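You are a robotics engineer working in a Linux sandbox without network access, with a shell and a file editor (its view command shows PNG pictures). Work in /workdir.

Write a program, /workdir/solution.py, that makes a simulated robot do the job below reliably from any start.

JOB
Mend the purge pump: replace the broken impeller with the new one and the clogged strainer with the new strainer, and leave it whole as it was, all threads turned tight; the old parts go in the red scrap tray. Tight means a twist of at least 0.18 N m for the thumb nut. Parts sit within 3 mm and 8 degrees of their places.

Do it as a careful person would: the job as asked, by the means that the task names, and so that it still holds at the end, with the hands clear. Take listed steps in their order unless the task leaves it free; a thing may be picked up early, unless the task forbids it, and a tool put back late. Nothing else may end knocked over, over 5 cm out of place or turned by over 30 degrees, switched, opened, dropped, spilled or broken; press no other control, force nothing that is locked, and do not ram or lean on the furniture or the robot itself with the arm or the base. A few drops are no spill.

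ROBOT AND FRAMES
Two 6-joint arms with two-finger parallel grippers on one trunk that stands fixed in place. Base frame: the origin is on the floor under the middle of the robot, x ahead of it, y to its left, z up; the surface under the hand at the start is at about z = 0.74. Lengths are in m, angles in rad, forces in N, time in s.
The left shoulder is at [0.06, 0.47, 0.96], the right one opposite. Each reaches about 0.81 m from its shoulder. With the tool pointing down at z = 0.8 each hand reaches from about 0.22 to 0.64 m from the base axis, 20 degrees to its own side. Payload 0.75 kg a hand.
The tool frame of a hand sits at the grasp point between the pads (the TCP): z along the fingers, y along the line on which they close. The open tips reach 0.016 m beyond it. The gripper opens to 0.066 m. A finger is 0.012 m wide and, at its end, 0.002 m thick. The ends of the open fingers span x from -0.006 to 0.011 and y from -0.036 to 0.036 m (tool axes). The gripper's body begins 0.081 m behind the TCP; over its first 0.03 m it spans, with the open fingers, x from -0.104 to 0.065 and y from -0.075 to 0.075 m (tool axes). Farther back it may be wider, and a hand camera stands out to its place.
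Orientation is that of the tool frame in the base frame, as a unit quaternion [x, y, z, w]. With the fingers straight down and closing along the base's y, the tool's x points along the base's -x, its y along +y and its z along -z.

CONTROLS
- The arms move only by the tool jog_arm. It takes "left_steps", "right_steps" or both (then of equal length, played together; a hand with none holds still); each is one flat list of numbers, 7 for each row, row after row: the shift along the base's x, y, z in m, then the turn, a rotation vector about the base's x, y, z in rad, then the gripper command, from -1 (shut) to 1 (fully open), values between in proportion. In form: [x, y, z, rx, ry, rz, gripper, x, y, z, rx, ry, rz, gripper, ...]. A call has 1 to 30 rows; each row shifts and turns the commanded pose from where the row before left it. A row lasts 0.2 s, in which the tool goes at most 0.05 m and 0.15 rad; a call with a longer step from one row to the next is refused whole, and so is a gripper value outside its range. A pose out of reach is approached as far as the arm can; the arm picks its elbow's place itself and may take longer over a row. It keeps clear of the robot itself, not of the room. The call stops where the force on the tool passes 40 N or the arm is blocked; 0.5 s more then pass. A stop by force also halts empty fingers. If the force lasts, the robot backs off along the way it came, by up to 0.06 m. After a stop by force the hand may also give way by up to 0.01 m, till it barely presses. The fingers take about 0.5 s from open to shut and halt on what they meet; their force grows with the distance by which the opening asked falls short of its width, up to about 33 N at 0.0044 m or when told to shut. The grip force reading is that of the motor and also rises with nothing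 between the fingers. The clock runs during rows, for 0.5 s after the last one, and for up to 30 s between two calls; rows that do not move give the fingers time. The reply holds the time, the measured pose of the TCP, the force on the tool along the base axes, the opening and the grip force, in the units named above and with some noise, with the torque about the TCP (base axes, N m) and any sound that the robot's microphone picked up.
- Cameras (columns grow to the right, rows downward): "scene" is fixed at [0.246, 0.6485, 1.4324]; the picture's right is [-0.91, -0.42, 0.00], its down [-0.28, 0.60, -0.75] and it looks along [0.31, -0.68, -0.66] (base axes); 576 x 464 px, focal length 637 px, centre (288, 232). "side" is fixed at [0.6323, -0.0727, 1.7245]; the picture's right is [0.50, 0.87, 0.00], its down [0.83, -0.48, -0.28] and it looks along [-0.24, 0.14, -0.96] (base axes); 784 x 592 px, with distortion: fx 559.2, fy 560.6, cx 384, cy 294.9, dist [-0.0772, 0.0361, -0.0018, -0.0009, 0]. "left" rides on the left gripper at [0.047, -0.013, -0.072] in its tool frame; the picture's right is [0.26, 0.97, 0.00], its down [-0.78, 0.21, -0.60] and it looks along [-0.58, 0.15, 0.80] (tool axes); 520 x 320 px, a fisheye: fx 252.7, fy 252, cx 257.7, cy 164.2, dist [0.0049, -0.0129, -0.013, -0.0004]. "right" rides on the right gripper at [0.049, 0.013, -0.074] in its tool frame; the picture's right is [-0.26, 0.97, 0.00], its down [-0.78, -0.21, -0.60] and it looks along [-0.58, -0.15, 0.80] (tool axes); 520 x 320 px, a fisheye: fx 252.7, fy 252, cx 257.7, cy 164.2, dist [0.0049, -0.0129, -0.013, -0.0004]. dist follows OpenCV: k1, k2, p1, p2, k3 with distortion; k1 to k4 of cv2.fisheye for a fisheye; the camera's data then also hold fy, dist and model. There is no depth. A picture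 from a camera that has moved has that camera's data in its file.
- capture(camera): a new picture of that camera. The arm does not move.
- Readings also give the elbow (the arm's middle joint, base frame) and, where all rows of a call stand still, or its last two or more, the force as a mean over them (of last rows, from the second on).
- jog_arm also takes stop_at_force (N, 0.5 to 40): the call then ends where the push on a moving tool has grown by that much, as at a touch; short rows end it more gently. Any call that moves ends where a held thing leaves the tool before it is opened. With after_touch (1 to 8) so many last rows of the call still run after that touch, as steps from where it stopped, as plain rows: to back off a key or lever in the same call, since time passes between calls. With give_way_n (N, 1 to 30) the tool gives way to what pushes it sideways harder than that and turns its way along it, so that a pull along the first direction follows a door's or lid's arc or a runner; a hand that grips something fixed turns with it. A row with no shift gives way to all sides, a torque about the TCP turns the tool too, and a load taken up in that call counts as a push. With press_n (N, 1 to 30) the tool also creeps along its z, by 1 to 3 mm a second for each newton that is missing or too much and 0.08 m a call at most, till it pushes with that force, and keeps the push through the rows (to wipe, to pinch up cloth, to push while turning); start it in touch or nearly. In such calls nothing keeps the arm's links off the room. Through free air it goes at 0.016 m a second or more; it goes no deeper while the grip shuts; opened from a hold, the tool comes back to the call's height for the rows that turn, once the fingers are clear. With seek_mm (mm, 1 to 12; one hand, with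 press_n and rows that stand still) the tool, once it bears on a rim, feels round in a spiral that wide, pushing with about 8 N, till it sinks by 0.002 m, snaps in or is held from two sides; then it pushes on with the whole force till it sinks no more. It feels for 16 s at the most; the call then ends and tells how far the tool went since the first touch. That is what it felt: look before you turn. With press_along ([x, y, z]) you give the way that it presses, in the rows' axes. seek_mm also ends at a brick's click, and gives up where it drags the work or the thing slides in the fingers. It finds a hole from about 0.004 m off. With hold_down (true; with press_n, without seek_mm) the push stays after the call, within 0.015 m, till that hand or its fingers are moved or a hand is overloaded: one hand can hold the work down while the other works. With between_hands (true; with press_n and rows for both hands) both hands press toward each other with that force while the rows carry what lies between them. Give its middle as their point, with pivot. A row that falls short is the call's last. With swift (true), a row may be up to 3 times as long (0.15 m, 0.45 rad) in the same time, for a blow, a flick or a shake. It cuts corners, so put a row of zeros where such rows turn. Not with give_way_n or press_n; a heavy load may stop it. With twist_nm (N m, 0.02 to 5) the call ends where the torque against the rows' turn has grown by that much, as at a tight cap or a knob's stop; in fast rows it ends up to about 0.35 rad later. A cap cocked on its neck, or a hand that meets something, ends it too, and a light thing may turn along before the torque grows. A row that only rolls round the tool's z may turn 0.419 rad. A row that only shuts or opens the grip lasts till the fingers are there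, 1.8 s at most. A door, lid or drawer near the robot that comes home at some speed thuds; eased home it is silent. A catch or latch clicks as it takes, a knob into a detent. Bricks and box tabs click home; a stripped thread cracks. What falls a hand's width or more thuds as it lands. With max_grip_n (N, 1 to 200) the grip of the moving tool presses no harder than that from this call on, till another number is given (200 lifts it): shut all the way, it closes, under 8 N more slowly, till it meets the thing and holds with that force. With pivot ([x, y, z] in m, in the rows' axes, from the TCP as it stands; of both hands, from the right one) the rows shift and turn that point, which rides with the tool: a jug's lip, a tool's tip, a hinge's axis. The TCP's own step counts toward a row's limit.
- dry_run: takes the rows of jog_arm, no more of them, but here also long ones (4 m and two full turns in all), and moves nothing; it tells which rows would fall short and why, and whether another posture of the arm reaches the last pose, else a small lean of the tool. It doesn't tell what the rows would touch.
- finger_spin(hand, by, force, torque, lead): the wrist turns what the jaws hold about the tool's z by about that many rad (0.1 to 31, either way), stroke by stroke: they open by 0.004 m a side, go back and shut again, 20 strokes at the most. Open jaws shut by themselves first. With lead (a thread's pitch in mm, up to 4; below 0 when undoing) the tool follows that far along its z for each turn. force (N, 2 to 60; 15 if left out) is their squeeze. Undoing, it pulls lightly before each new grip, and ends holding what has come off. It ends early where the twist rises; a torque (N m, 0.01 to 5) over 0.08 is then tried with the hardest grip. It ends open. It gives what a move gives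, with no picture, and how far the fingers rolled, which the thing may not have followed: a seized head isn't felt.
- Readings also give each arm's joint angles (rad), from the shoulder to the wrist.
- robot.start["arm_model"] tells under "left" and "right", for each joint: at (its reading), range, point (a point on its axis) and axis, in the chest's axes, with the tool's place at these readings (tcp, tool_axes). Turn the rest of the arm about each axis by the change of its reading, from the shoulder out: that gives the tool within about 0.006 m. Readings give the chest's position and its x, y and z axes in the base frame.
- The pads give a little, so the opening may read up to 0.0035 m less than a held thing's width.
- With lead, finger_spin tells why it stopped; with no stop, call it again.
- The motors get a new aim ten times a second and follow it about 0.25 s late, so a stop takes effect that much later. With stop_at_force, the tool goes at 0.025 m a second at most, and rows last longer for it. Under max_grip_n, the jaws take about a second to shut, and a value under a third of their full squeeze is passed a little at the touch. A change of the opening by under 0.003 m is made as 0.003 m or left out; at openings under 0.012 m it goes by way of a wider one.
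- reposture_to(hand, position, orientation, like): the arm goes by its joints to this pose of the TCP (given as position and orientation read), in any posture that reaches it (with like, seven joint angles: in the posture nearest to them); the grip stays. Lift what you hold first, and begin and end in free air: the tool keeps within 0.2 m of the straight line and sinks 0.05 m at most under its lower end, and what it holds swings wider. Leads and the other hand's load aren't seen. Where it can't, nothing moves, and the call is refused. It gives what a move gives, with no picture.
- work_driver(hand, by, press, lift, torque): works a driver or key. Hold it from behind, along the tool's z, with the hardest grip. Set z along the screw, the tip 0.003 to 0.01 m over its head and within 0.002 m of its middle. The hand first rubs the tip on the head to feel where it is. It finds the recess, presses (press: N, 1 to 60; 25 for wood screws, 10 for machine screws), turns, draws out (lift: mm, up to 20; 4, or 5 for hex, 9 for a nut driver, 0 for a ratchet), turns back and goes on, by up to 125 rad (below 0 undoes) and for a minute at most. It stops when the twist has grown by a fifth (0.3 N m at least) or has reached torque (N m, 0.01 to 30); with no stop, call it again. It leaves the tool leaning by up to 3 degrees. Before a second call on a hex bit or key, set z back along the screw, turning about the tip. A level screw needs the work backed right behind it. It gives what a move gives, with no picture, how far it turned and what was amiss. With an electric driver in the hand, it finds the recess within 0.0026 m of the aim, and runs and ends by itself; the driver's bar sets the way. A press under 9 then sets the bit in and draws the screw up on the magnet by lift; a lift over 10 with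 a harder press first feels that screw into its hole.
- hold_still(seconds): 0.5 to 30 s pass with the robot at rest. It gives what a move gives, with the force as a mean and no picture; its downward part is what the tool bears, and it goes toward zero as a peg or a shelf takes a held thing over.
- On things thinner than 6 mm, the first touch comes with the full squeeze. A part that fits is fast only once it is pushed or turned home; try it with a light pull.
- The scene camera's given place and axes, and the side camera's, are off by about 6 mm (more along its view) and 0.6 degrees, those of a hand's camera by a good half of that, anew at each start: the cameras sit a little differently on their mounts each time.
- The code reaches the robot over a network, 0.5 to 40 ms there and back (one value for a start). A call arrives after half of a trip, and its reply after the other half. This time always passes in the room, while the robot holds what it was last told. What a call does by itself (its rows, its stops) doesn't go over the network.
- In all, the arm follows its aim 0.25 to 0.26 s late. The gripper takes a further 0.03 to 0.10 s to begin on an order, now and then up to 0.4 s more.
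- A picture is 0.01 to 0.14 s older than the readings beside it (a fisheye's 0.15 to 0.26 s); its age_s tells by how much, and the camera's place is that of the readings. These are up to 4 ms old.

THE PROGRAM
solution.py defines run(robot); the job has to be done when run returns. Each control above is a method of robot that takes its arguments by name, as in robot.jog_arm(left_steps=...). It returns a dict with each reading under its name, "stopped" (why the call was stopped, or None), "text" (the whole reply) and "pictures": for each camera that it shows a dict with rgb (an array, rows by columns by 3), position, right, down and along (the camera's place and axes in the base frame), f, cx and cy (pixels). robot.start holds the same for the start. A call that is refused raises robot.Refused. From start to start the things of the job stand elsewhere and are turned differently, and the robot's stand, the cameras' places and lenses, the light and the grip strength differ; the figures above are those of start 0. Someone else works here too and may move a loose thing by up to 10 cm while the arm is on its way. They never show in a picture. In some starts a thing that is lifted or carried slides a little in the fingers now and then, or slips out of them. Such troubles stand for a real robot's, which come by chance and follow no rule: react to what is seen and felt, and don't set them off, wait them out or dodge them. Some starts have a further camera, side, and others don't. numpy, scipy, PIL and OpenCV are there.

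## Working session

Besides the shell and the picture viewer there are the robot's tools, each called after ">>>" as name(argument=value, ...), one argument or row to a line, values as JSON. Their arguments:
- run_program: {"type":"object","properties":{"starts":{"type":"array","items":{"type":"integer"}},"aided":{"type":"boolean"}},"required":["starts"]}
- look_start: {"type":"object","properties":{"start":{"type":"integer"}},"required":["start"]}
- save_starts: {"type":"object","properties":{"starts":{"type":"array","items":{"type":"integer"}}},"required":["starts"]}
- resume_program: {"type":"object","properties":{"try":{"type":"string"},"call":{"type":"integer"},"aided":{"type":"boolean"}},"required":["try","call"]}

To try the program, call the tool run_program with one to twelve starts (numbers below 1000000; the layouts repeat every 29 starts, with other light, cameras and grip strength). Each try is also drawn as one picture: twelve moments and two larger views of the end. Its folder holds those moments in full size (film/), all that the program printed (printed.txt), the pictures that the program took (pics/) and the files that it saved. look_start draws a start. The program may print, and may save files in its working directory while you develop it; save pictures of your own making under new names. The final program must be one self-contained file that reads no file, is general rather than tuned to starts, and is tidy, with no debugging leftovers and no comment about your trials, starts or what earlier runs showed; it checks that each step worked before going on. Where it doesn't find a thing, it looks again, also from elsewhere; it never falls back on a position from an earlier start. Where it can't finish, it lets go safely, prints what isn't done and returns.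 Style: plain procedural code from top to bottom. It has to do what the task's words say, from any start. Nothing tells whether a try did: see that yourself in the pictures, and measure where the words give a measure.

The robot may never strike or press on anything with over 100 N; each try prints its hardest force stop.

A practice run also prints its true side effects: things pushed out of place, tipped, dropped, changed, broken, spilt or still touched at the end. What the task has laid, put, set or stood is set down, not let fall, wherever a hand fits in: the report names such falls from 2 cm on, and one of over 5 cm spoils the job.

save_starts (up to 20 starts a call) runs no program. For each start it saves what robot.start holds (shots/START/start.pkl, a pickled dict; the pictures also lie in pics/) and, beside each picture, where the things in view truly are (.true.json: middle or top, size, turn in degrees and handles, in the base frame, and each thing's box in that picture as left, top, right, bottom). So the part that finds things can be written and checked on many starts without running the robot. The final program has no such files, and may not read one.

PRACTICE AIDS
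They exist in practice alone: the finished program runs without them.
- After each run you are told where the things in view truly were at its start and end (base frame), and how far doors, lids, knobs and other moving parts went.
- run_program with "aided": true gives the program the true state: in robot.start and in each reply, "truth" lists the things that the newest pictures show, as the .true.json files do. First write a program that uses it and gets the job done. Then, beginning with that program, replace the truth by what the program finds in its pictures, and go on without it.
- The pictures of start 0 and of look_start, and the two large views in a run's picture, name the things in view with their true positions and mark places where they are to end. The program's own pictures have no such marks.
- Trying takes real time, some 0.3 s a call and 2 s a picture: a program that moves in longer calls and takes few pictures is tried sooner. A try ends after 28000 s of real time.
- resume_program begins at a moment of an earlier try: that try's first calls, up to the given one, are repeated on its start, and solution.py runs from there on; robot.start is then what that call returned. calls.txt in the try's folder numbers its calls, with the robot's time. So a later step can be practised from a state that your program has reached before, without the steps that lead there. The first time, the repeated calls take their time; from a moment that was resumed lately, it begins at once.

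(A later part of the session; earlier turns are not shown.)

>>> run_program(
  starts=[300,301,302,303,304,305,306,307,308,310],
  aided=true,
)

```text
start 300: the program ran to its end; ended at 1044 s after 543 calls; force stops 0; side effects: pp nut1 on the floor; picture: runs/026_start300/film.png
truly, at the start (base frame, m): purge pump body middle [0.42, 0.0, 0.793], turned -83.0 degrees; new impeller middle [0.512, 0.153, 0.762], turned -34.0 degrees; new strainer middle [0.369, 0.147, 0.763], turned 112.0 degrees; pump cover middle [0.42, 0.0, 0.826], turned -83.0 degrees; thumb nut middle [0.412, 0.066, 0.832], turned -83.0 degrees; thumb nut middle [0.428, -0.065, 0.832], turned -83.0 degrees; red scrap tray top [0.5, -0.205, 0.753], turned -90.0 degrees; red scrap tray middle [0.5, -0.205, 0.761], turned -90.0 degrees; purge pump parts board middle [0.43, 0.03, 0.744], turned -90.0 degrees; folded teal t-shirt middle [0.373, -0.408, 0.771], turned -89.0 degrees; folded teal t-shirt middle [0.367, -0.403, 0.75], turned -91.0 degrees; yellow t-shirt middle [0.593, -0.395, 0.769], its own corners (two of the hem, then the upper outer ends) [[0.642, -0.415, 0.742], [0.576, -0.41, 0.741], [0.508, -0.415, 0.741], [0.659, -0.357, 0.741]], the middle of its top edge [0.539, -0.38, 0.762], 20% lying open; red long-sleeved top middle [0.5, 0.448, 0.768], its own corners (two of the hem, then the upper outer ends) [[0.513, 0.364, 0.744], [0.469, 0.373, 0.741], [0.427, 0.452, 0.755], [0.498, 0.508, 0.755]], the middle of its top edge [0.419, 0.469, 0.753], 15% lying open
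truly, at the end (base frame, m): purge pump body middle [0.42, 0.0, 0.793], turned -83.0 degrees; new impeller middle [0.359, 0.189, 0.762], turned -148.0 degrees; new strainer middle [0.432, 0.239, 0.763], turned 161.0 degrees; pump cover middle [0.42, 0.0, 0.826], turned -83.0 degrees; thumb nut middle [0.413, 0.066, 0.832], turned -83.0 degrees; thumb nut middle [0.581, -0.069, 0.011], turned 110.0 degrees; red scrap tray top [0.5, -0.205, 0.753], turned -90.0 degrees; red scrap tray middle [0.5, -0.205, 0.761], turned -90.0 degrees; folded teal t-shirt middle [0.373, -0.408, 0.771], turned -89.0 degrees; folded teal t-shirt middle [0.367, -0.403, 0.75], turned -91.0 degrees; yellow t-shirt middle [0.593, -0.395, 0.769], its own corners (two of the hem, then the upper outer ends) [[0.642, -0.415, 0.742], [0.576, -0.41, 0.741], [0.508, -0.415, 0.741], [0.659, -0.357, 0.741]], the middle of its top edge [0.539, -0.38, 0.762], 20% lying open; red long-sleeved top middle [0.5, 0.448, 0.768], its own corners (two of the hem, then the upper outer ends) [[0.513, 0.364, 0.744], [0.469, 0.373, 0.741], [0.427, 0.452, 0.755], [0.498, 0.508, 0.755]], the middle of its top edge [0.419, 0.469, 0.753], 15% lying open; purge pump parts board middle [0.43, 0.03, 0.744], turned -90.0 degrees

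start 301: the program ran to its end; ended at 866 s after 517 calls; force stops 0; side effects: none; picture: runs/026_start301/film.png
truly, at the start (base frame, m): purge pump body middle [0.407, -0.001, 0.793], turned -71.0 degrees; new impeller middle [0.562, 0.057, 0.762], turned 26.0 degrees; new strainer middle [0.394, 0.179, 0.763], turned -108.0 degrees; pump cover middle [0.407, -0.001, 0.826], turned -71.0 degrees; thumb nut middle [0.386, 0.062, 0.832], turned -71.0 degrees; thumb nut middle [0.428, -0.063, 0.832], turned -71.0 degrees; red scrap tray top [0.499, -0.256, 0.753], turned -90.0 degrees; purge pump parts board middle [0.431, -0.02, 0.744], turned -90.0 degrees; red scrap tray middle [0.499, -0.256, 0.761], turned -90.0 degrees; red long-sleeved top middle [0.5, 0.398, 0.768], its own corners (two of the hem, then the upper outer ends) [[0.513, 0.314, 0.744], [0.469, 0.323, 0.741], [0.427, 0.402, 0.755], [0.498, 0.458, 0.755]], the middle of its top edge [0.419, 0.419, 0.753], 15% lying open; folded teal t-shirt middle [0.373, -0.458, 0.771], turned -89.0 degrees; folded teal t-shirt middle [0.366, -0.453, 0.75], turned -91.0 degrees
truly, at the end (base frame, m): purge pump body middle [0.408, 0.0, 0.793], turned -70.0 degrees; new impeller middle [0.563, 0.056, 0.762], turned 26.0 degrees; new strainer middle [0.395, 0.179, 0.763], turned -108.0 degrees; pump cover middle [0.342, -0.214, 0.76], turned -75.0 degrees; thumb nut middle [0.473, 0.226, 0.758], turned 35.0 degrees; thumb nut middle [0.406, -0.163, 0.758], turned -160.0 degrees; broken impeller middle [0.401, 0.021, 0.816], turned -70.0 degrees; clogged strainer middle [0.417, -0.027, 0.817], turned -70.0 degrees; red scrap tray top [0.502, -0.257, 0.753], turned -91.0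 degrees; red scrap tray middle [0.502, -0.257, 0.761], turned -91.0 degrees; purge pump parts board middle [0.432, -0.021, 0.744], turned -90.0 degrees; red long-sleeved top middle [0.5, 0.398, 0.768], its own corners (two of the hem, then the upper outer ends) [[0.513, 0.314, 0.744], [0.469, 0.323, 0.741], [0.427, 0.402, 0.755], [0.498, 0.458, 0.755]], the middle of its top edge [0.419, 0.419, 0.753], 15% lying open; folded teal t-shirt middle [0.373, -0.458, 0.771], turned -89.0 degrees; folded teal t-shirt middle [0.366, -0.453, 0.75], turned -91.0 degrees; yellow t-shirt middle [0.593, -0.445, 0.769], its own corners (two of the hem, then the upper outer ends) [[0.642, -0.465, 0.742], [0.576, -0.46, 0.741], [0.508, -0.465, 0.741], [0.659, -0.407, 0.741]], the middle of its top edge [0.539, -0.43, 0.762], 20% lying open; purge pump leaflet middle [0.818, -0.142, 0.873], turned -109.0 degrees

start 302: the program ran to its end; ended at 461 s after 255 calls; force stops 0; side effects: pp nut0 is still touched; picture: runs/026_start302/film.png
truly, at the start (base frame, m): purge pump body middle [0.424, 0.036, 0.793], turned -46.0 degrees; new impeller middle [0.51, 0.279, 0.762], turned 0.0 degrees; new strainer middle [0.293, 0.079, 0.763], turned -176.0 degrees; pump cover middle [0.424, 0.036, 0.826], turned -46.0 degrees; thumb nut middle [0.378, 0.083, 0.832], turned -46.0 degrees; thumb nut middle [0.47, -0.011, 0.832], turned -46.0 degrees; red scrap tray top [0.45, -0.155, 0.753], turned -90.0 degrees; red scrap tray middle [0.45, -0.155, 0.761], turned -90.0 degrees; purge pump parts board middle [0.38, 0.08, 0.744], turned -90.0 degrees; folded teal t-shirt middle [0.323, -0.358, 0.771], turned -89.0 degrees; folded teal t-shirt middle [0.317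, -0.353, 0.75], turned -91.0 degrees; yellow t-shirt middle [0.543, -0.345, 0.769], its own corners (two of the hem, then the upper outer ends) [[0.592, -0.365, 0.742], [0.526, -0.36, 0.741], [0.458, -0.365, 0.741], [0.609, -0.307, 0.741]], the middle of its top edge [0.489, -0.33, 0.762], 20% lying open
truly, at the end (base frame, m): purge pump body middle [0.397, 0.028, 0.793], turned -85.0 degrees; new impeller middle [0.511, 0.278, 0.762], turned 0.0 degrees; new strainer middle [0.294, 0.078, 0.763], turned -176.0 degrees; pump cover middle [0.397, 0.028, 0.826], turned -85.0 degrees; thumb nut middle [0.494, 0.351, 0.891], turned -145.0 degrees; thumb nut middle [0.402, -0.038, 0.832], turned -85.0 degrees; red scrap tray top [0.451, -0.156, 0.753], turned -90.0 degrees; red long-sleeved top middle [0.45, 0.498, 0.768], its own corners (two of the hem, then the upper outer ends) [[0.463, 0.414, 0.744], [0.419, 0.423, 0.741], [0.377, 0.502, 0.755], [0.448, 0.558, 0.755]], the middle of its top edge [0.369, 0.519, 0.753], 15% lying open; folded teal t-shirt middle [0.323, -0.358, 0.771], turned -89.0 degrees; folded teal t-shirt middle [0.317, -0.353, 0.75], turned -91.0 degrees; purge pump parts board middle [0.381, 0.079, 0.744], turned -90.0 degrees; yellow t-shirt middle [0.543, -0.345, 0.769], its own corners (two of the hem, then the upper outer ends) [[0.592, -0.365, 0.742], [0.526, -0.36, 0.741], [0.458, -0.365, 0.741], [0.609, -0.307, 0.741]], the middle of its top edge [0.489, -0.33, 0.762], 20% lying open; purge pump leaflet middle [0.79, 0.139, 0.873], turned -98.0 degrees; red scrap tray middle [0.451, -0.156, 0.761], turned -90.0 degrees

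start 303: the program ran to its end; ended at 934 s after 542 calls; force stops 0; side effects: none; picture: runs/026_start303/film.png
truly, at the start (base frame, m): purge pump body middle [0.465, -0.025, 0.793], turned -84.0 degrees; new impeller middle [0.525, 0.12, 0.762], turned 22.0 degrees; new strainer middle [0.389, 0.152, 0.763], turned 167.0 degrees; pump cover middle [0.465, -0.025, 0.826], turned -84.0 degrees; thumb nut middle [0.458, 0.041, 0.832], turned -84.0 degrees; thumb nut middle [0.472, -0.091, 0.832], turned -84.0 degrees; red scrap tray top [0.5, -0.205, 0.753], turned -90.0 degrees; red scrap tray middle [0.5, -0.205, 0.761], turned -90.0 degrees; purge pump parts board middle [0.43, 0.03, 0.744], turned -90.0 degrees; folded teal t-shirt middle [0.373, -0.408, 0.771], turned -89.0 degrees; folded teal t-shirt middle [0.367, -0.402, 0.75], turned -91.0 degrees; yellow t-shirt middle [0.594, -0.395, 0.769], its own corners (two of the hem, then the upper outer ends) [[0.642, -0.415, 0.742], [0.576, -0.409, 0.741], [0.508, -0.415, 0.741], [0.659, -0.357, 0.741]], the middle of its top edge [0.539, -0.38, 0.762], 20% lying open
truly, at the end (base frame, m): purge pump body middle [0.424, -0.004, 0.793], turned -83.0 degrees; new impeller middle [0.511, 0.258, 0.762], turned 13.0 degrees; new strainer middle [0.123, 0.117, 0.06], turned 49.0 degrees; pump cover middle [0.424, -0.004, 0.826], turned -83.0 degrees; thumb nut middle [0.416, 0.061, 0.832], turned -83.0 degrees; thumb nut middle [0.409, -0.168, 0.758], turned -15.0 degrees; red scrap tray top [0.501, -0.205, 0.753], turned -90.0 degrees; folded teal t-shirt middle [0.373, -0.408, 0.771], turned -89.0 degrees; folded teal t-shirt middle [0.367, -0.403, 0.75], turned -91.0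 degrees; red scrap tray middle [0.501, -0.205, 0.761], turned -90.0 degrees; yellow t-shirt middle [0.594, -0.395, 0.769], its own corners (two of the hem, then the upper outer ends) [[0.642, -0.415, 0.742], [0.576, -0.409, 0.741], [0.508, -0.415, 0.741], [0.659, -0.357, 0.741]], the middle of its top edge [0.539, -0.38, 0.762], 20% lying open; red long-sleeved top middle [0.5, 0.448, 0.768], its own corners (two of the hem, then the upper outer ends) [[0.513, 0.364, 0.744], [0.469, 0.373, 0.741], [0.427, 0.452, 0.755], [0.498, 0.508, 0.755]], the middle of its top edge [0.419, 0.469, 0.753], 15% lying open; purge pump parts board middle [0.431, 0.03, 0.744], turned -90.0 degrees

start 304: the program ran to its end; ended at 573 s after 293 calls; force stops 0; side effects: none; picture: runs/026_start304/film.png
truly, at the start (base frame, m): purge pump body middle [0.375, 0.033, 0.793], turned -89.0 degrees; new impeller middle [0.5, 0.053, 0.762], turned 20.0 degrees; new strainer middle [0.359, 0.212, 0.763], turned 86.0 degrees; pump cover middle [0.375, 0.033, 0.826], turned -89.0 degrees; thumb nut middle [0.374, 0.099, 0.832], turned -89.0 degrees; thumb nut middle [0.376, -0.033, 0.832], turned -89.0 degrees; red scrap tray top [0.503, -0.154, 0.753], turned -89.0 degrees; red scrap tray middle [0.503, -0.154, 0.761], turned -89.0 degrees; purge pump parts board middle [0.431, 0.08, 0.744], turned -89.0 degrees; folded teal t-shirt middle [0.373, -0.358, 0.771], turned -89.0 degrees; folded teal t-shirt middle [0.367, -0.353, 0.75], turned -91.0 degrees; yellow t-shirt middle [0.593, -0.345, 0.769], its own corners (two of the hem, then the upper outer ends) [[0.642, -0.365, 0.742], [0.576, -0.36, 0.741], [0.508, -0.365, 0.741], [0.659, -0.307, 0.741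]], the middle of its top edge [0.539, -0.33, 0.762], 20% lying open
truly, at the end (base frame, m): purge pump body middle [0.375, 0.034, 0.793], turned -88.0 degrees; new impeller middle [0.5, 0.052, 0.762], turned 20.0 degrees; new strainer middle [0.36, 0.212, 0.763], turned 86.0 degrees; pump cover middle [0.375, 0.034, 0.826], turned -88.0 degrees; thumb nut middle [0.428, 0.294, 0.758], turned 50.0 degrees; thumb nut middle [0.378, -0.032, 0.832], turned -88.0 degrees; red scrap tray top [0.504, -0.155, 0.753], turned -89.0 degrees; purge pump parts board middle [0.431, 0.08, 0.744], turned -89.0 degrees; folded teal t-shirt middle [0.373, -0.358, 0.771], turned -89.0 degrees; folded teal t-shirt middle [0.367, -0.353, 0.75], turned -91.0 degrees; red scrap tray middle [0.504, -0.155, 0.761], turned -89.0 degrees; yellow t-shirt middle [0.593, -0.344, 0.767], its own corners (two of the hem, then the upper outer ends) [[0.642, -0.365, 0.742], [0.576, -0.36, 0.741], [0.508, -0.365, 0.741], [0.659, -0.307, 0.741]], the middle of its top edge [0.537, -0.327, 0.759], 20% lying open; red long-sleeved top middle [0.5, 0.498, 0.768], its own corners (two of the hem, then the upper outer ends) [[0.513, 0.414, 0.744], [0.469, 0.423, 0.741], [0.427, 0.502, 0.755], [0.498, 0.558, 0.755]], the middle of its top edge [0.419, 0.519, 0.753], 15% lying open

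start 305: the program ran to its end; ended at 651 s after 332 calls; force stops 0; side effects: none; picture: runs/026_start305/film.png
truly, at the start (base frame, m): purge pump body middle [0.445, -0.005, 0.793], turned -81.0 degrees; new impeller middle [0.586, 0.155, 0.762], turned 8.0 degrees; new strainer middle [0.362, 0.158, 0.763], turned 98.0 degrees; pump cover middle [0.445, -0.005, 0.826], turned -81.0 degrees; thumb nut middle [0.435, 0.061, 0.832], turned -81.0 degrees; thumb nut middle [0.455, -0.07, 0.832], turned -81.0 degrees; red scrap tray top [0.55, -0.255, 0.753], turned -90.0 degrees; purge pump parts board middle [0.48, -0.02, 0.744], turned -90.0 degrees; red scrap tray middle [0.55, -0.255, 0.761], turned -90.0 degrees; folded teal t-shirt middle [0.423, -0.458, 0.771], turned -89.0 degrees
truly, at the end (base frame, m): purge pump body middle [0.425, -0.007, 0.793], turned -78.0 degrees; new impeller middle [0.587, 0.154, 0.762], turned 8.0 degrees; new strainer middle [0.363, 0.157, 0.763], turned 98.0 degrees; pump cover middle [0.425, -0.007, 0.826], turned -78.0 degrees; thumb nut middle [0.46, 0.188, 0.758], turned 0.0 degrees; thumb nut middle [0.438, -0.071, 0.832], turned -78.0 degrees; red scrap tray top [0.551, -0.256, 0.753], turned -90.0 degrees; red scrap tray middle [0.551, -0.256, 0.761], turned -90.0 degrees; yellow t-shirt middle [0.643, -0.445, 0.769], its own corners (two of the hem, then the upper outer ends) [[0.692, -0.465, 0.742], [0.626, -0.46, 0.741], [0.558, -0.465, 0.741], [0.709, -0.407, 0.741]], the middle of its top edge [0.589, -0.43, 0.762], 20% lying open; folded teal t-shirt middle [0.423, -0.458, 0.771], turned -89.0 degrees; folded teal t-shirt middle [0.416, -0.453, 0.75], turned -91.0 degrees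; purge pump parts board middle [0.481, -0.021, 0.744], turned -90.0 degrees; red long-sleeved top middle [0.55, 0.398, 0.768], its own corners (two of the hem, then the upper outer ends) [[0.563, 0.314, 0.744], [0.519, 0.323, 0.741], [0.477, 0.402, 0.755], [0.548, 0.458, 0.755]], the middle of its top edge [0.469, 0.419, 0.753], 15% lying open; purge pump leaflet middle [0.863, 0.007, 0.873], turned -87.0 degrees

start 306: the program ran to its end; ended at 728 s after 435 calls; force stops 0; side effects: none; picture: runs/026_start306/film.png
truly, at the start (base frame, m): purge pump body middle [0.406, 0.012, 0.793], turned -114.0 degrees; new impeller middle [0.572, 0.018, 0.762], turned -99.0 degrees; new strainer middle [0.372, 0.196, 0.763], turned -96.0 degrees; pump cover middle [0.406, 0.012, 0.826], turned -114.0 degrees; thumb nut middle [0.433, 0.072, 0.832], turned -114.0 degrees; thumb nut middle [0.379, -0.048, 0.832], turned -114.0 degrees; red scrap tray top [0.5, -0.205, 0.753], turned -90.0 degrees; purge pump parts board middle [0.43, 0.03, 0.744], turned -90.0 degrees; red scrap tray middle [0.5, -0.205, 0.761], turned -90.0 degrees; red long-sleeved top middle [0.5, 0.448, 0.768], its own corners (two of the hem, then the upper outer ends) [[0.513, 0.364, 0.744], [0.469, 0.373, 0.741], [0.427, 0.452, 0.755], [0.498, 0.508, 0.755]], the middle of its top edge [0.419, 0.469, 0.753], 15% lying open; folded teal t-shirt middle [0.373, -0.408, 0.771], turned -89.0 degrees
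truly, at the end (base frame, m): purge pump body middle [0.406, 0.013, 0.793], turned -114.0 degrees; new impeller middle [0.511, 0.269, 0.762], turned -123.0 degrees; new strainer middle [0.429, 0.236, 0.763], turned -75.0 degrees; pump cover middle [0.406, 0.013, 0.826], turned -114.0 degrees; thumb nut middle [0.433, 0.073, 0.832], turned -114.0 degrees; thumb nut middle [0.384, -0.192, 0.758], turned 169.0 degrees; red scrap tray top [0.508, -0.205, 0.753], turned -89.0 degrees; purge pump parts board middle [0.43, 0.031, 0.744], turned -90.0 degrees; red long-sleeved top middle [0.5, 0.448, 0.768], its own corners (two of the hem, then the upper outer ends) [[0.513, 0.364, 0.744], [0.469, 0.373, 0.741], [0.427, 0.452, 0.755], [0.498, 0.508, 0.755]], the middle of its top edge [0.419, 0.469, 0.753], 15% lying open; folded teal t-shirt middle [0.373, -0.408, 0.771], turned -89.0 degrees; folded teal t-shirt middle [0.367, -0.403, 0.75], turned -91.0 degrees; yellow t-shirt middle [0.593, -0.395, 0.769], its own corners (two of the hem, then the upper outer ends) [[0.642, -0.415, 0.742], [0.576, -0.41, 0.741], [0.508, -0.415, 0.741], [0.659, -0.357, 0.741]], the middle of its top edge [0.539, -0.38, 0.762], 20% lying open; red scrap tray middle [0.508, -0.205, 0.761], turned -89.0 degrees; purge pump leaflet middle [0.791, 0.019, 0.873], turned -106.0 degrees

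start 307: the program ran to its end; ended at 1051 s after 599 calls; force stops 0; side effects: none; picture: runs/026_start307/film.png
truly, at the start (base frame, m): purge pump body middle [0.446, -0.041, 0.793], turned -86.0 degrees; new impeller middle [0.469, 0.212, 0.762], turned -9.0 degrees; new strainer middle [0.405, 0.175, 0.763], turned -18.0 degrees; pump cover middle [0.446, -0.041, 0.826], turned -86.0 degrees; thumb nut middle [0.441, 0.025, 0.832], turned -86.0 degrees; thumb nut middle [0.451, -0.107, 0.832], turned -86.0 degrees; red scrap tray top [0.5, -0.255, 0.753], turned -90.0 degrees; purge pump parts board middle [0.43, -0.02, 0.744], turned -90.0 degrees; red scrap tray middle [0.5, -0.255, 0.761], turned -90.0 degrees; red long-sleeved top middle [0.5, 0.398, 0.768], its own corners (two of the hem, then the upper outer ends) [[0.513, 0.314, 0.744], [0.469, 0.323, 0.741], [0.427, 0.402, 0.755], [0.498, 0.458, 0.755]], the middle of its top edge [0.419, 0.419, 0.753], 15% lying open; folded teal t-shirt middle [0.373, -0.458, 0.771], turned -89.0 degrees; folded teal t-shirt middle [0.367, -0.452, 0.75], turned -91.0 degrees
truly, at the end (base frame, m): purge pump body middle [0.42, -0.014, 0.793], turned -85.0 degrees; new impeller middle [0.471, 0.211, 0.762], turned -9.0 degrees; new strainer middle [0.406, 0.168, 0.763], turned -19.0 degrees; pump cover middle [0.323, -0.227, 0.76], turned -89.0 degrees; thumb nut middle [0.346, 0.223, 0.758], turned -116.0 degrees; thumb nut middle [0.307, -0.061, 0.758], turned 92.0 degrees; broken impeller middle [0.417, 0.008, 0.816], turned -85.0 degrees; clogged strainer middle [0.4, -0.186, 0.763], turned 13.0 degrees; red scrap tray top [0.501, -0.257, 0.753], turned -90.0 degrees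; purge pump parts board middle [0.432, -0.022, 0.744], turned -90.0 degrees; red scrap tray middle [0.501, -0.257, 0.761], turned -90.0 degrees; red long-sleeved top middle [0.5, 0.398, 0.768], its own corners (two of the hem, then the upper outer ends) [[0.513, 0.314, 0.744], [0.469, 0.323, 0.741], [0.427, 0.402, 0.755], [0.498, 0.458, 0.755]], the middle of its top edge [0.419, 0.419, 0.753], 15% lying open; folded teal t-shirt middle [0.373, -0.458, 0.771], turned -89.0 degrees; folded teal t-shirt middle [0.367, -0.452, 0.75], turned -91.0 degrees

start 308: the program ran to its end; ended at 627 s after 328 calls; force stops 0; side effects: none; picture: runs/026_start308/film.png
truly, at the start (base frame, m): purge pump body middle [0.439, -0.06, 0.793], turned -120.0 degrees; new impeller middle [0.534, 0.21, 0.762], turned 37.0 degrees; new strainer middle [0.471, 0.106, 0.763], turned 116.0 degrees; pump cover middle [0.439, -0.06, 0.826], turned -120.0 degrees; thumb nut middle [0.472, -0.003, 0.832], turned -120.0 degrees; thumb nut middle [0.406, -0.117, 0.832], turned -120.0 degrees; red scrap tray top [0.55, -0.255, 0.753], turned -90.0 degrees; red scrap tray middle [0.55, -0.255, 0.761], turned -90.0 degrees; folded teal t-shirt middle [0.423, -0.458, 0.771], turned -89.0 degrees; purge pump parts board middle [0.48, -0.02, 0.744], turned -90.0 degrees; folded teal t-shirt middle [0.416, -0.453, 0.75], turned -91.0 degrees; yellow t-shirt middle [0.643, -0.445, 0.769], its own corners (two of the hem, then the upper outer ends) [[0.692, -0.465, 0.742], [0.626, -0.46, 0.741], [0.558, -0.465, 0.741], [0.709, -0.407, 0.741]], the middle of its top edge [0.589, -0.43, 0.762], 20% lying open
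truly, at the end (base frame, m): purge pump body middle [0.396, -0.001, 0.793], turned -111.0 degrees; new impeller middle [0.534, 0.209, 0.762], turned 37.0 degrees; new strainer middle [0.471, 0.105, 0.763], turned 116.0 degrees; pump cover middle [0.396, -0.001, 0.826], turned -111.0 degrees; thumb nut middle [0.483, 0.188, 0.758], turned 67.0 degrees; thumb nut middle [0.372, -0.063, 0.832], turned -111.0 degrees; red scrap tray top [0.55, -0.256, 0.753], turned -90.0 degrees; purge pump parts board middle [0.48, -0.021, 0.744], turned -90.0 degrees; red scrap tray middle [0.55, -0.256, 0.761], turned -90.0 degrees; red long-sleeved top middle [0.55, 0.398, 0.768], its own corners (two of the hem, then the upper outer ends) [[0.563, 0.314, 0.744], [0.519, 0.323, 0.741], [0.477, 0.402, 0.755], [0.548, 0.458, 0.755]], the middle of its top edge [0.469, 0.419, 0.753], 15% lying open; folded teal t-shirt middle [0.423, -0.458, 0.771], turned -89.0 degrees; folded teal t-shirt middle [0.416, -0.453, 0.75], turned -91.0 degrees

start 310: the program ran to its end; ended at 1148 s after 609 calls; force stops 0; side effects: pp cover is still touched; picture: runs/026_start310/film.png
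truly, at the start (base frame, m): purge pump body middle [0.461, 0.065, 0.793], turned -89.0 degrees; new impeller middle [0.518, 0.291, 0.762], turned 34.0 degrees; new strainer middle [0.441, 0.212, 0.763], turned -7.0 degrees; pump cover middle [0.461, 0.065, 0.826], turned -89.0 degrees; thumb nut middle [0.459, 0.131, 0.832], turned -89.0 degrees; thumb nut middle [0.462, -0.001, 0.832], turned -89.0 degrees; red scrap tray top [0.6, -0.205, 0.753], turned -90.0 degrees; purge pump parts board middle [0.53, 0.03, 0.744], turned -90.0 degrees; red long-sleeved top middle [0.6, 0.448, 0.768], its own corners (two of the hem, then the upper outer ends) [[0.613, 0.364, 0.744], [0.569, 0.373, 0.741], [0.527, 0.452, 0.755], [0.598, 0.508, 0.755]], the middle of its top edge [0.519, 0.469, 0.753], 15% lying open; red scrap tray middle [0.6, -0.205, 0.761], turned -90.0 degrees; folded teal t-shirt middle [0.473, -0.408, 0.771], turned -89.0 degrees; folded teal t-shirt middle [0.467, -0.403, 0.75], turned -91.0 degrees
truly, at the end (base frame, m): purge pump body middle [0.42, -0.001, 0.793], turned -91.0 degrees; new impeller middle [0.501, 0.306, 0.762], turned 39.0 degrees; new strainer middle [0.442, 0.211, 0.763], turned -7.0 degrees; pump cover middle [0.107, -0.03, 0.156], turned 59.0 degrees; thumb nut middle [0.52, 0.204, 0.758], turned 30.0 degrees; thumb nut middle [0.499, -0.146, 0.758], turned -19.0 degrees; broken impeller middle [0.42, 0.021, 0.816], turned -91.0 degrees; clogged strainer middle [0.419, -0.03, 0.817], turned -90.0 degrees; red scrap tray top [0.6, -0.206, 0.753], turned -90.0 degrees; red long-sleeved top middle [0.6, 0.448, 0.768], its own corners (two of the hem, then the upper outer ends) [[0.613, 0.364, 0.744], [0.569, 0.373, 0.741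], [0.527, 0.452, 0.755], [0.598, 0.508, 0.755]], the middle of its top edge [0.519, 0.469, 0.753], 15% lying open; folded teal t-shirt middle [0.473, -0.408, 0.771], turned -89.0 degrees; folded teal t-shirt middle [0.467, -0.403, 0.75], turned -91.0 degrees; purge pump leaflet middle [0.909, 0.161, 0.873], turned -83.0 degrees; purge pump parts board middle [0.531, 0.029, 0.744], turned -90.0 degrees
```

```bash
cd /workdir; cat > dev/summ2.sh <<'E'
for d in runs/$1_start${2:-*}; do echo "== $d $(tail -1 $d/out.txt) hovers $(grep -c hover $d/out.txt)"; grep -E "^  !|Trouble|STEP.*False|Error|Not done|INJECT|HANDLE|RECOG.*True|RELEASE" $d/out.txt | grep -vE "injected|thud" | sed 's/Trouble trying to/T:/; s/; the commanded.*//' | cut -c1-115 | uniq; grep -E "stroke|STEP screw" $d/out.txt | awk '{ if ($2=="stroke") {a=b;b=c;c=$NF} else printf "  twist %s %s %s;",a,b,c } END {print ""}'; done
E
bash dev/summ2.sh 026
```

```text
== runs/026_start300 real 1911 cpu 188 hovers 0
INJECT new strainer 420.7 200.0 866.4
RECOG 92 new strainer 0.49 True t89 538.2 108.0 760.0 | true 532 110 761 y-10 t90
HANDLE 92 left w23 depth 0.005 tool tilt 0.31 y.z -0.00
RELEASE 112 tilt 1.25 low 0.2 at 419.5 239.7
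RECOG 132 new strainer 0.65 True t90 434.0 245.4 760.1 | true 431 245 761 y113 t90
HANDLE 132 left w23 depth 0.005 tool tilt 0.79 y.z 0.00
RELEASE 152 tilt 0.20 low -2.0 at 425.0 225.8
RECOG 172 new strainer 0.75 True t0 430.8 227.6 761.7 | true 427 228 763 y177 t180
HANDLE 172 left w23 depth 0.0 tool tilt 0.01 y.z -0.00
RELEASE 190 tilt 0.02 low -0.6 at 435.2 236.7
INJECT new impeller 446.6 6.8 868.0
RECOG 232 new impeller 0.69 True t0 535.7 5.7 762.9 | true 530 8 762 y-58 t0
HANDLE 232 left w13 depth 0.0 tool tilt 0.76 y.z 0.01
T: new impeller: the new impeller does not show where it lay
RECOG 257 new impeller 0.72 True t1 538.8 67.8 761.7 | true 535 69 762 y-59 t0
HANDLE 257 left w13 depth 0.0 tool tilt 0.32 y.z -0.01
RELEASE 276 tilt 0.01 low 1.2 at 361.6 187.1
INJECT right nut 307.8 -39.5 875.2
T: right nut: the right nut is not to be seen
RECOG 447 right nut 0.35 True t66 627.3 -306.9 753.1 | true 413 66 832 y-83 t0
T: right nut: the right nut is not to be seen
    if len(done)>5: raise RuntimeError('gave up')
RuntimeError: gave up

== runs/026_start301 real 1792 cpu 95 hovers 0
INJECT left nut 463.7 235.8 876.3
RECOG 155 left nut 0.64 True t179 508.0 276.6 757.2 | true 509 274 758 y132 t180
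HANDLE 155 left w25 depth 0.001 tool tilt 0.58 y.z -0.00
RELEASE 174 tilt 1.81 low -0.6 at 321.1 150.6
RECOG 194 left nut 0.48 True t90 330.0 149.4 761.9 | true 332 149 762 y114 t90
HANDLE 194 left w25 depth 0.005 tool tilt 0.69 y.z -0.00
RELEASE 212 tilt 0.16 low -0.1 at 480.8 226.4
RECOG 232 left nut 0.57 True t0 481.7 225.8 757.5 | true 483 225 758 y65 t0
HANDLE 232 left w25 depth 0.0 tool tilt 0.01 y.z -0.00
T: left nut: the left nut does not show where it lay
RECOG 258 left nut 0.55 True t0 435.9 248.4 757.3 | true 438 247 758 y65 t0
HANDLE 258 left w25 depth 0.0 tool tilt 0.01 y.z -0.00
RELEASE 276 tilt 0.01 low -0.4 at 471.5 226.9
INJECT cover 392.9 -31.5 870.1
RECOG 415 cover 0.40 True t1 250.3 -61.3 760.6 | true 246 -63 757 y-62 t12
HANDLE 415 right w34 depth 0.0 tool tilt 0.02 y.z -0.00
RELEASE 433 tilt 0.01 low -0.6 at 352.0 -240.2
INJECT right nut 407.5 -155.4 874.8
RECOG 475 right nut 0.48 True t0 436.0 -216.3 758.5 | true 435 -218 758 y-159 t180
HANDLE 475 right w25 depth 0.0 tool tilt 0.00 y.z -0.00
RELEASE 493 tilt 0.01 low -0.8 at 407.9 -160.0
T: right nut: the right nut does not show where it was

== runs/026_start302 real 960 cpu 66 hovers 0
INJECT left nut 475.6 193.7 876.9
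RECOG 181 left nut 0.63 True t179 502.7 129.6 758.4 | true 501 129 758 y-45 t180
HANDLE 181 left w25 depth 0.001 tool tilt 0.59 y.z -0.01
RELEASE 201 tilt 1.83 low 0.1 at 496.7 358.7
RECOG 221 left nut 0.70 True t90 497.2 352.0 761.9 | true 497 352 762 y-178 t90
HANDLE 221 left w25 depth 0.005 tool tilt 0.69 y.z 0.00
T: left nut: the left arm can't go that way smoothly
STEP left nut False

== runs/026_start303 real 1752 cpu 102 hovers 0
INJECT new strainer 435.7 258.5 865.3
RECOG 122 new strainer 0.64 True t89 355.4 293.7 760.5 | true 359 292 761 y-115 t90
HANDLE 122 left w23 depth 0.005 tool tilt 0.68 y.z -0.00
RELEASE 140 tilt 0.17 low -2.1 at 434.3 246.0
RECOG 160 new strainer 0.69 True t0 434.4 244.9 761.3 | true 438 242 763 y134 t0
HANDLE 160 left w23 depth 0.0 tool tilt 0.01 y.z 0.00
RELEASE 178 tilt 0.00 low -0.3 at 425.7 223.2
INJECT new impeller 389.2 3.5 866.3
RECOG 221 new impeller 0.77 True t0 298.4 -2.6 762.9 | true 300 -3 762 y-16 t0
HANDLE 221 left w13 depth 0.0 tool tilt 0.02 y.z -0.00
RELEASE 240 tilt 0.00 low 0.7 at 506.6 264.4
INJECT right nut 298.5 -23.8 872.6
RECOG 350 right nut 0.63 True t90 279.4 -87.6 761.7 | true 283 -92 762 y119 t90
HANDLE 350 right w25 depth 0.005 tool tilt 0.20 y.z 0.00
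RELEASE 371 tilt 0.66 low 0.2 at 397.5 -183.4
RECOG 391 right nut 0.70 True t46 406.1 -185.8 758.9 | true 411 -188 760 y-46 t47
HANDLE 391 right w25 depth 0.005 tool tilt 0.03 y.z -0.00
RELEASE 406 tilt 0.07 low 0.5 at 400.8 -164.6
INJECT new strainer 408.7 193.3 866.2
RECOG 449 new strainer 0.35 True t45 503.2 259.9 767.7 | true 123 117 60 y49 t180
RECOG 454 new strainer 0.48 True t92 382.9 -299.5 748.9 | true 123 117 60 y49 t180
HANDLE 454 right w23 depth 0.005 tool tilt 0.64 y.z 0.00
T: new strainer: the new strainer does not show where it lay
RECOG 481 new strainer 0.48 True t87 386.7 -298.7 749.7 | true 123 117 60 y49 t180
HANDLE 481 right w23 depth 0.005 tool tilt 0.65 y.z 0.00
T: new strainer: the new strainer does not show where it lay
RECOG 506 new strainer 0.45 True t92 385.4 -298.3 749.3 | true 123 117 60 y49 t180
HANDLE 506 right w23 depth 0.005 tool tilt 0.63 y.z 0.00
T: new strainer: the new strainer does not show where it lay
RECOG 533 new strainer 0.43 True t92 382.8 -298.8 748.8 | true 123 117 60 y49 t180
HANDLE 533 right w23 depth 0.005 tool tilt 0.64 y.z 0.00
T: new strainer: the new strainer does not show where it lay
    if len(done)>5: raise RuntimeError('gave up')
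RuntimeError: gave up

== runs/026_start304 real 1117 cpu 99 hovers 0
INJECT left nut 360.9 299.7 876.4
RECOG 165 left nut 0.31 True t95 624.1 -249.3 760.8 | true 378 -32 832 y-88 t0
RECOG 170 left nut 0.55 True t58 644.4 -262.7 754.5 | true 378 -32 832 y-88 t0
HANDLE 170 right w25 depth 0.005 tool tilt 0.28 y.z -0.22
T: left nut: the left nut does not show where it lay
T: left nut: the left nut is not to be seen
RECOG 243 left nut 0.39 True t76 525.9 -300.9 751.9 | true 378 -32 832 y-88 t0
HANDLE 243 right w25 depth 0.005 tool tilt 0.35 y.z 0.02
T: left nut: the left nut does not show where it lay
RECOG 272 left nut 0.37 True t104 526.6 -304.9 753.6 | true 378 -32 832 y-88 t0
T: left nut: the left nut is not to be seen
    if len(done)>5: raise RuntimeError('gave up')
RuntimeError: gave up

== runs/026_start305 real 1290 cpu 129 hovers 0
INJECT left nut 431.4 220.3 871.9
T: left nut: the left nut is not to be seen
RECOG 228 left nut 0.38 True t90 462.6 193.5 762.6 | true 460 188 758 y0 t180
T: left nut: the left nut is not to be seen
    if len(done)>5: raise RuntimeError('gave up')
RuntimeError: gave up

== runs/026_start306 real 1348 cpu 83 hovers 0
INJECT new strainer 400.6 200.4 865.4
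RECOG 93 new strainer 0.77 True t0 289.9 148.4 761.8 | true 289 148 763 y-94 t0
HANDLE 93 left w23 depth 0.0 tool tilt 0.01 y.z -0.00
RELEASE 110 tilt 0.02 low -1.4 at 431.9 235.2
INJECT new impeller 387.6 42.4 863.9
RECOG 152 new impeller 0.84 True t0 274.1 117.8 763.0 | true 275 117 762 y-137 t0
HANDLE 152 left w13 depth 0.0 tool tilt 0.01 y.z -0.00
RELEASE 169 tilt 0.00 low 0.3 at 509.5 266.3
INJECT right nut 386.4 -199.2 873.3
RECOG 277 right nut 0.57 True t179 426.1 -223.3 757.7 | true 427 -219 758 y133 t180
HANDLE 277 right w25 depth 0.001 tool tilt 0.60 y.z 0.00
RELEASE 299 tilt 1.82 low -0.6 at 398.2 -257.3
RECOG 319 right nut 0.56 True t89 398.6 -255.4 761.0 | true 400 -251 762 y-1 t90
HANDLE 319 right w25 depth 0.005 tool tilt 0.68 y.z 0.00
RELEASE 334 tilt 0.14 low -0.1 at 376.6 -185.9
RECOG 354 right nut 0.66 True t0 377.0 -187.2 756.5 | true 377 -184 758 y-162 t0
HANDLE 354 right w25 depth 0.0 tool tilt 0.00 y.z -0.00
RELEASE 372 tilt 0.01 low 0.0 at 382.0 -194.7
INJECT new strainer 399.8 200.8 863.8
RECOG 415 new strainer 0.80 True t0 286.0 158.4 762.0 | true 286 159 763 y-105 t0
HANDLE 415 left w23 depth 0.0 tool tilt 0.01 y.z -0.00
RELEASE 431 tilt 0.02 low -1.5 at 429.6 235.6

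== runs/026_start307 real 2023 cpu 119 hovers 0
INJECT left nut 358.5 223.6 875.6
RECOG 178 left nut 0.51 True t89 410.7 205.4 761.0 | true 408 207 762 y64 t90
HANDLE 178 left w25 depth 0.001 tool tilt 0.64 y.z -0.26
RELEASE 198 tilt 0.23 low -0.4 at 329.4 161.5
RECOG 218 left nut 0.57 True t0 331.2 158.7 757.3 | true 327 160 758 y79 t0
HANDLE 218 left w25 depth 0.0 tool tilt 0.01 y.z -0.00
RELEASE 236 tilt 0.03 low 0.1 at 351.2 222.6
INJECT cover 392.1 -44.1 870.0
RECOG 369 cover 0.60 True t177 323.3 -13.4 763.5 | true 320 -14 762 y-90 t178
HANDLE 369 right w53 depth 0.005 tool tilt 0.71 y.z 0.01
RELEASE 388 tilt 2.36 low -98.3 at 370.8 -308.5
RECOG 408 cover 0.72 True t0 351.1 -241.2 760.2 | true 349 -240 760 y-73 t0
HANDLE 408 right w34 depth 0.0 tool tilt 0.00 y.z -0.00
RELEASE 425 tilt 0.01 low -0.8 at 324.0 -252.6
INJECT right nut 320.4 -92.4 875.2
RECOG 467 right nut 0.65 True t179 344.7 -128.0 757.3 | true 342 -129 758 y41 t180
HANDLE 467 right w25 depth 0.001 tool tilt 0.39 y.z 0.01
RELEASE 486 tilt 1.99 low -0.4 at 402.0 -305.6
RECOG 506 right nut 0.53 True t90 390.9 -303.8 761.5 | true 390 -302 762 y178 t90
HANDLE 506 right w25 depth 0.005 tool tilt 0.59 y.z 0.00
RELEASE 525 tilt 0.24 low -0.5 at 307.5 -57.3
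RECOG 553 right nut 0.44 True t2 428.3 -42.0 813.8 | true 307 -61 758 y92 t0
HANDLE 553 right w25 depth 0.001 tool tilt 0.15 y.z 0.00
RELEASE 575 tilt 0.02 low 10.4 at 402.1 -185.9
T: right nut: the right nut does not show where it was

== runs/026_start308 real 1208 cpu 114 hovers 0
INJECT left nut 427.5 217.8 874.4
T: left nut: the left nut is not to be seen
    if len(done)>5: raise RuntimeError('gave up')
RuntimeError: gave up

== runs/026_start310 real 2213 cpu 171 hovers 0
INJECT left nut 524.8 210.9 874.9
RECOG 196 left nut 0.51 True t89 530.1 293.5 760.8 | true 531 294 762 y106 t90
HANDLE 196 left w25 depth 0.005 tool tilt 0.39 y.z -0.00
RELEASE 216 tilt 0.41 low 0.8 at 426.1 289.3
T: left nut: the left nut is not to be seen
RECOG 355 left nut 0.64 True t0 425.9 286.7 757.6 | true 428 288 758 y76 t0
HANDLE 355 left w25 depth 0.0 tool tilt 0.01 y.z 0.00
RELEASE 371 tilt 0.00 low -0.5 at 518.0 204.0
INJECT cover 387.4 -29.3 870.9
T: cover: the cover is not to be seen
    if len(done)>5: raise RuntimeError('gave up')
RuntimeError: gave up
```

```bash
cd /workdir && for k in 304 305 308 310 307; do echo $k; grep RECOG runs/026_start$k/out.txt | grep nut | awk '{d=sqrt(($8-$13)^2+($9-$14)^2); if (d<25) print}' | cut -c1-100| tail -5; done; grep -A14 "HANDLE 221" runs/026_start302/out.txt | cut -c1-110; grep -A14 "RELEASE 525" runs/026_start307/out.txt | cut -c1-110
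```

```text
304
RECOG 158 left nut 0.48 False t179 432.3 294.6 758.2 | true 428 294 758 y50 t180
RECOG 198 left nut 0.56 False t179 431.4 295.5 757.6 | true 428 294 758 y50 t180
RECOG 240 left nut 0.51 False t179 432.3 295.2 757.4 | true 428 294 758 y50 t180
RECOG 269 left nut 0.54 False t179 432.0 295.2 757.7 | true 428 294 758 y50 t180
305
RECOG 181 left nut 0.64 False t179 463.9 187.6 757.5 | true 460 188 758 y0 t180
RECOG 223 left nut 0.60 False t179 463.0 187.5 757.5 | true 460 188 758 y0 t180
RECOG 228 left nut 0.38 True t90 462.6 193.5 762.6 | true 460 188 758 y0 t180
RECOG 264 left nut 0.62 False t179 464.2 187.2 757.1 | true 460 188 758 y0 t180
RECOG 307 left nut 0.63 False t179 463.5 187.7 757.7 | true 460 188 758 y0 t180
308
RECOG 190 left nut 0.49 False t179 485.1 184.1 758.3 | true 483 188 758 y67 t180
RECOG 228 left nut 0.54 False t179 486.7 184.0 756.5 | true 483 188 758 y67 t180
RECOG 266 left nut 0.49 False t179 485.1 183.7 758.5 | true 483 188 758 y67 t180
RECOG 309 left nut 0.51 False t179 485.6 183.1 758.5 | true 483 188 758 y67 t180
310
RECOG 271 left nut 0.66 False t0 425.6 287.6 757.2 | true 428 288 758 y76 t0
RECOG 273 left nut 0.49 False t179 427.6 287.3 758.8 | true 428 288 758 y76 t0
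RECOG 313 left nut 0.61 False t0 426.2 287.2 757.4 | true 428 288 758 y76 t0
RECOG 315 left nut 0.48 False t179 427.8 287.8 758.8 | true 428 288 758 y76 t0
RECOG 355 left nut 0.64 True t0 425.9 286.7 757.6 | true 428 288 758 y76 t0
307
RECOG 178 left nut 0.51 True t89 410.7 205.4 761.0 | true 408 207 762 y64 t90
RECOG 218 left nut 0.57 True t0 331.2 158.7 757.3 | true 327 160 758 y79 t0
RECOG 467 right nut 0.65 True t179 344.7 -128.0 757.3 | true 342 -129 758 y41 t180
RECOG 506 right nut 0.53 True t90 390.9 -303.8 761.5 | true 390 -302 762 y178 t90
RECOG 545 right nut 0.57 False t0 308.7 -61.8 758.6 | true 307 -61 758 y92 t0
HANDLE 221 left w25 depth 0.005 tool tilt 0.69 y.z 0.00
   fit 223 see_fallen 0.64 d 0.1 1.1 -1.2 | -8 0 25 at 497.3 362.3 760.7
   fit 225 see_fallen 0.46 d -0.0 -0.6 0.3 | 0 0 0 at 497.3 361.7 761.0
   fit 227 see_fallen 0.45 d 0.3 -0.1 0.8 | 0 0 -1 at 497.6 361.6 761.9
   fit 233 look 0.55 d -0.1 -0.2 0.8 | -2 -3 7 at 494.2 361.2 790.4
Trouble trying to left nut: the left arm can't go that way smoothly
Trouble trying to left nut: the left arm can't go that way smoothly
Trouble trying to left nut: the left arm can't go that way smoothly
Trouble trying to left nut: the left arm can't go that way smoothly
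Trouble trying to left nut: the left arm can't go that way smoothly
Trouble trying to left nut: the left arm can't go that way smoothly
STEP left nut False
MARK 3 255 t 461.5 | body 397 28 793 y-85 t0; new impel 511 278 762 y0 t0; new strai 294 78 763 y-176 t0; pump
real 960 cpu 66
RELEASE 525 tilt 0.24 low -0.5 at 307.5 -57.3
   spot 542 find_board 0.66 433.0 -27.0 -91
   spot 542 pick_out 0.20 445.0 39.0 0
   spot 542 pick_out 0.20 454.0 -21.0 0
   spot 542 pick_out 0.18 388.0 -99.0 0
   spot 542 pick_out 0.16 376.0 69.0 0
   spot 542 pick_out 0.13 565.0 -261.0 0
   spot 542 pick_out 0.15 562.0 -306.0 0
   spot 542 pick_out 1.18 301.0 -54.0 0
   spot 542 pick_out 0.29 442.0 279.0 0
   spot 542 pick_out 0.33 454.0 318.0 0
   spot 542 pick_out 0.29 358.0 -351.0 0
   fit 545 <genexpr> 0.57 d 7.7 -7.8 0.3 | 0 -3 0 at 308.7 -61.8 749.3
   fit 545 <genexpr> 0.32 d 10.2 -2.6 -0.8 | -3 -1 -125 at 311.2 -49.9 752.6
   fit 545 <genexpr> 0.30 d 8.0 -4.2 -0.9 | 0 -1 -44 at 305.0 -52.7 752.5
```

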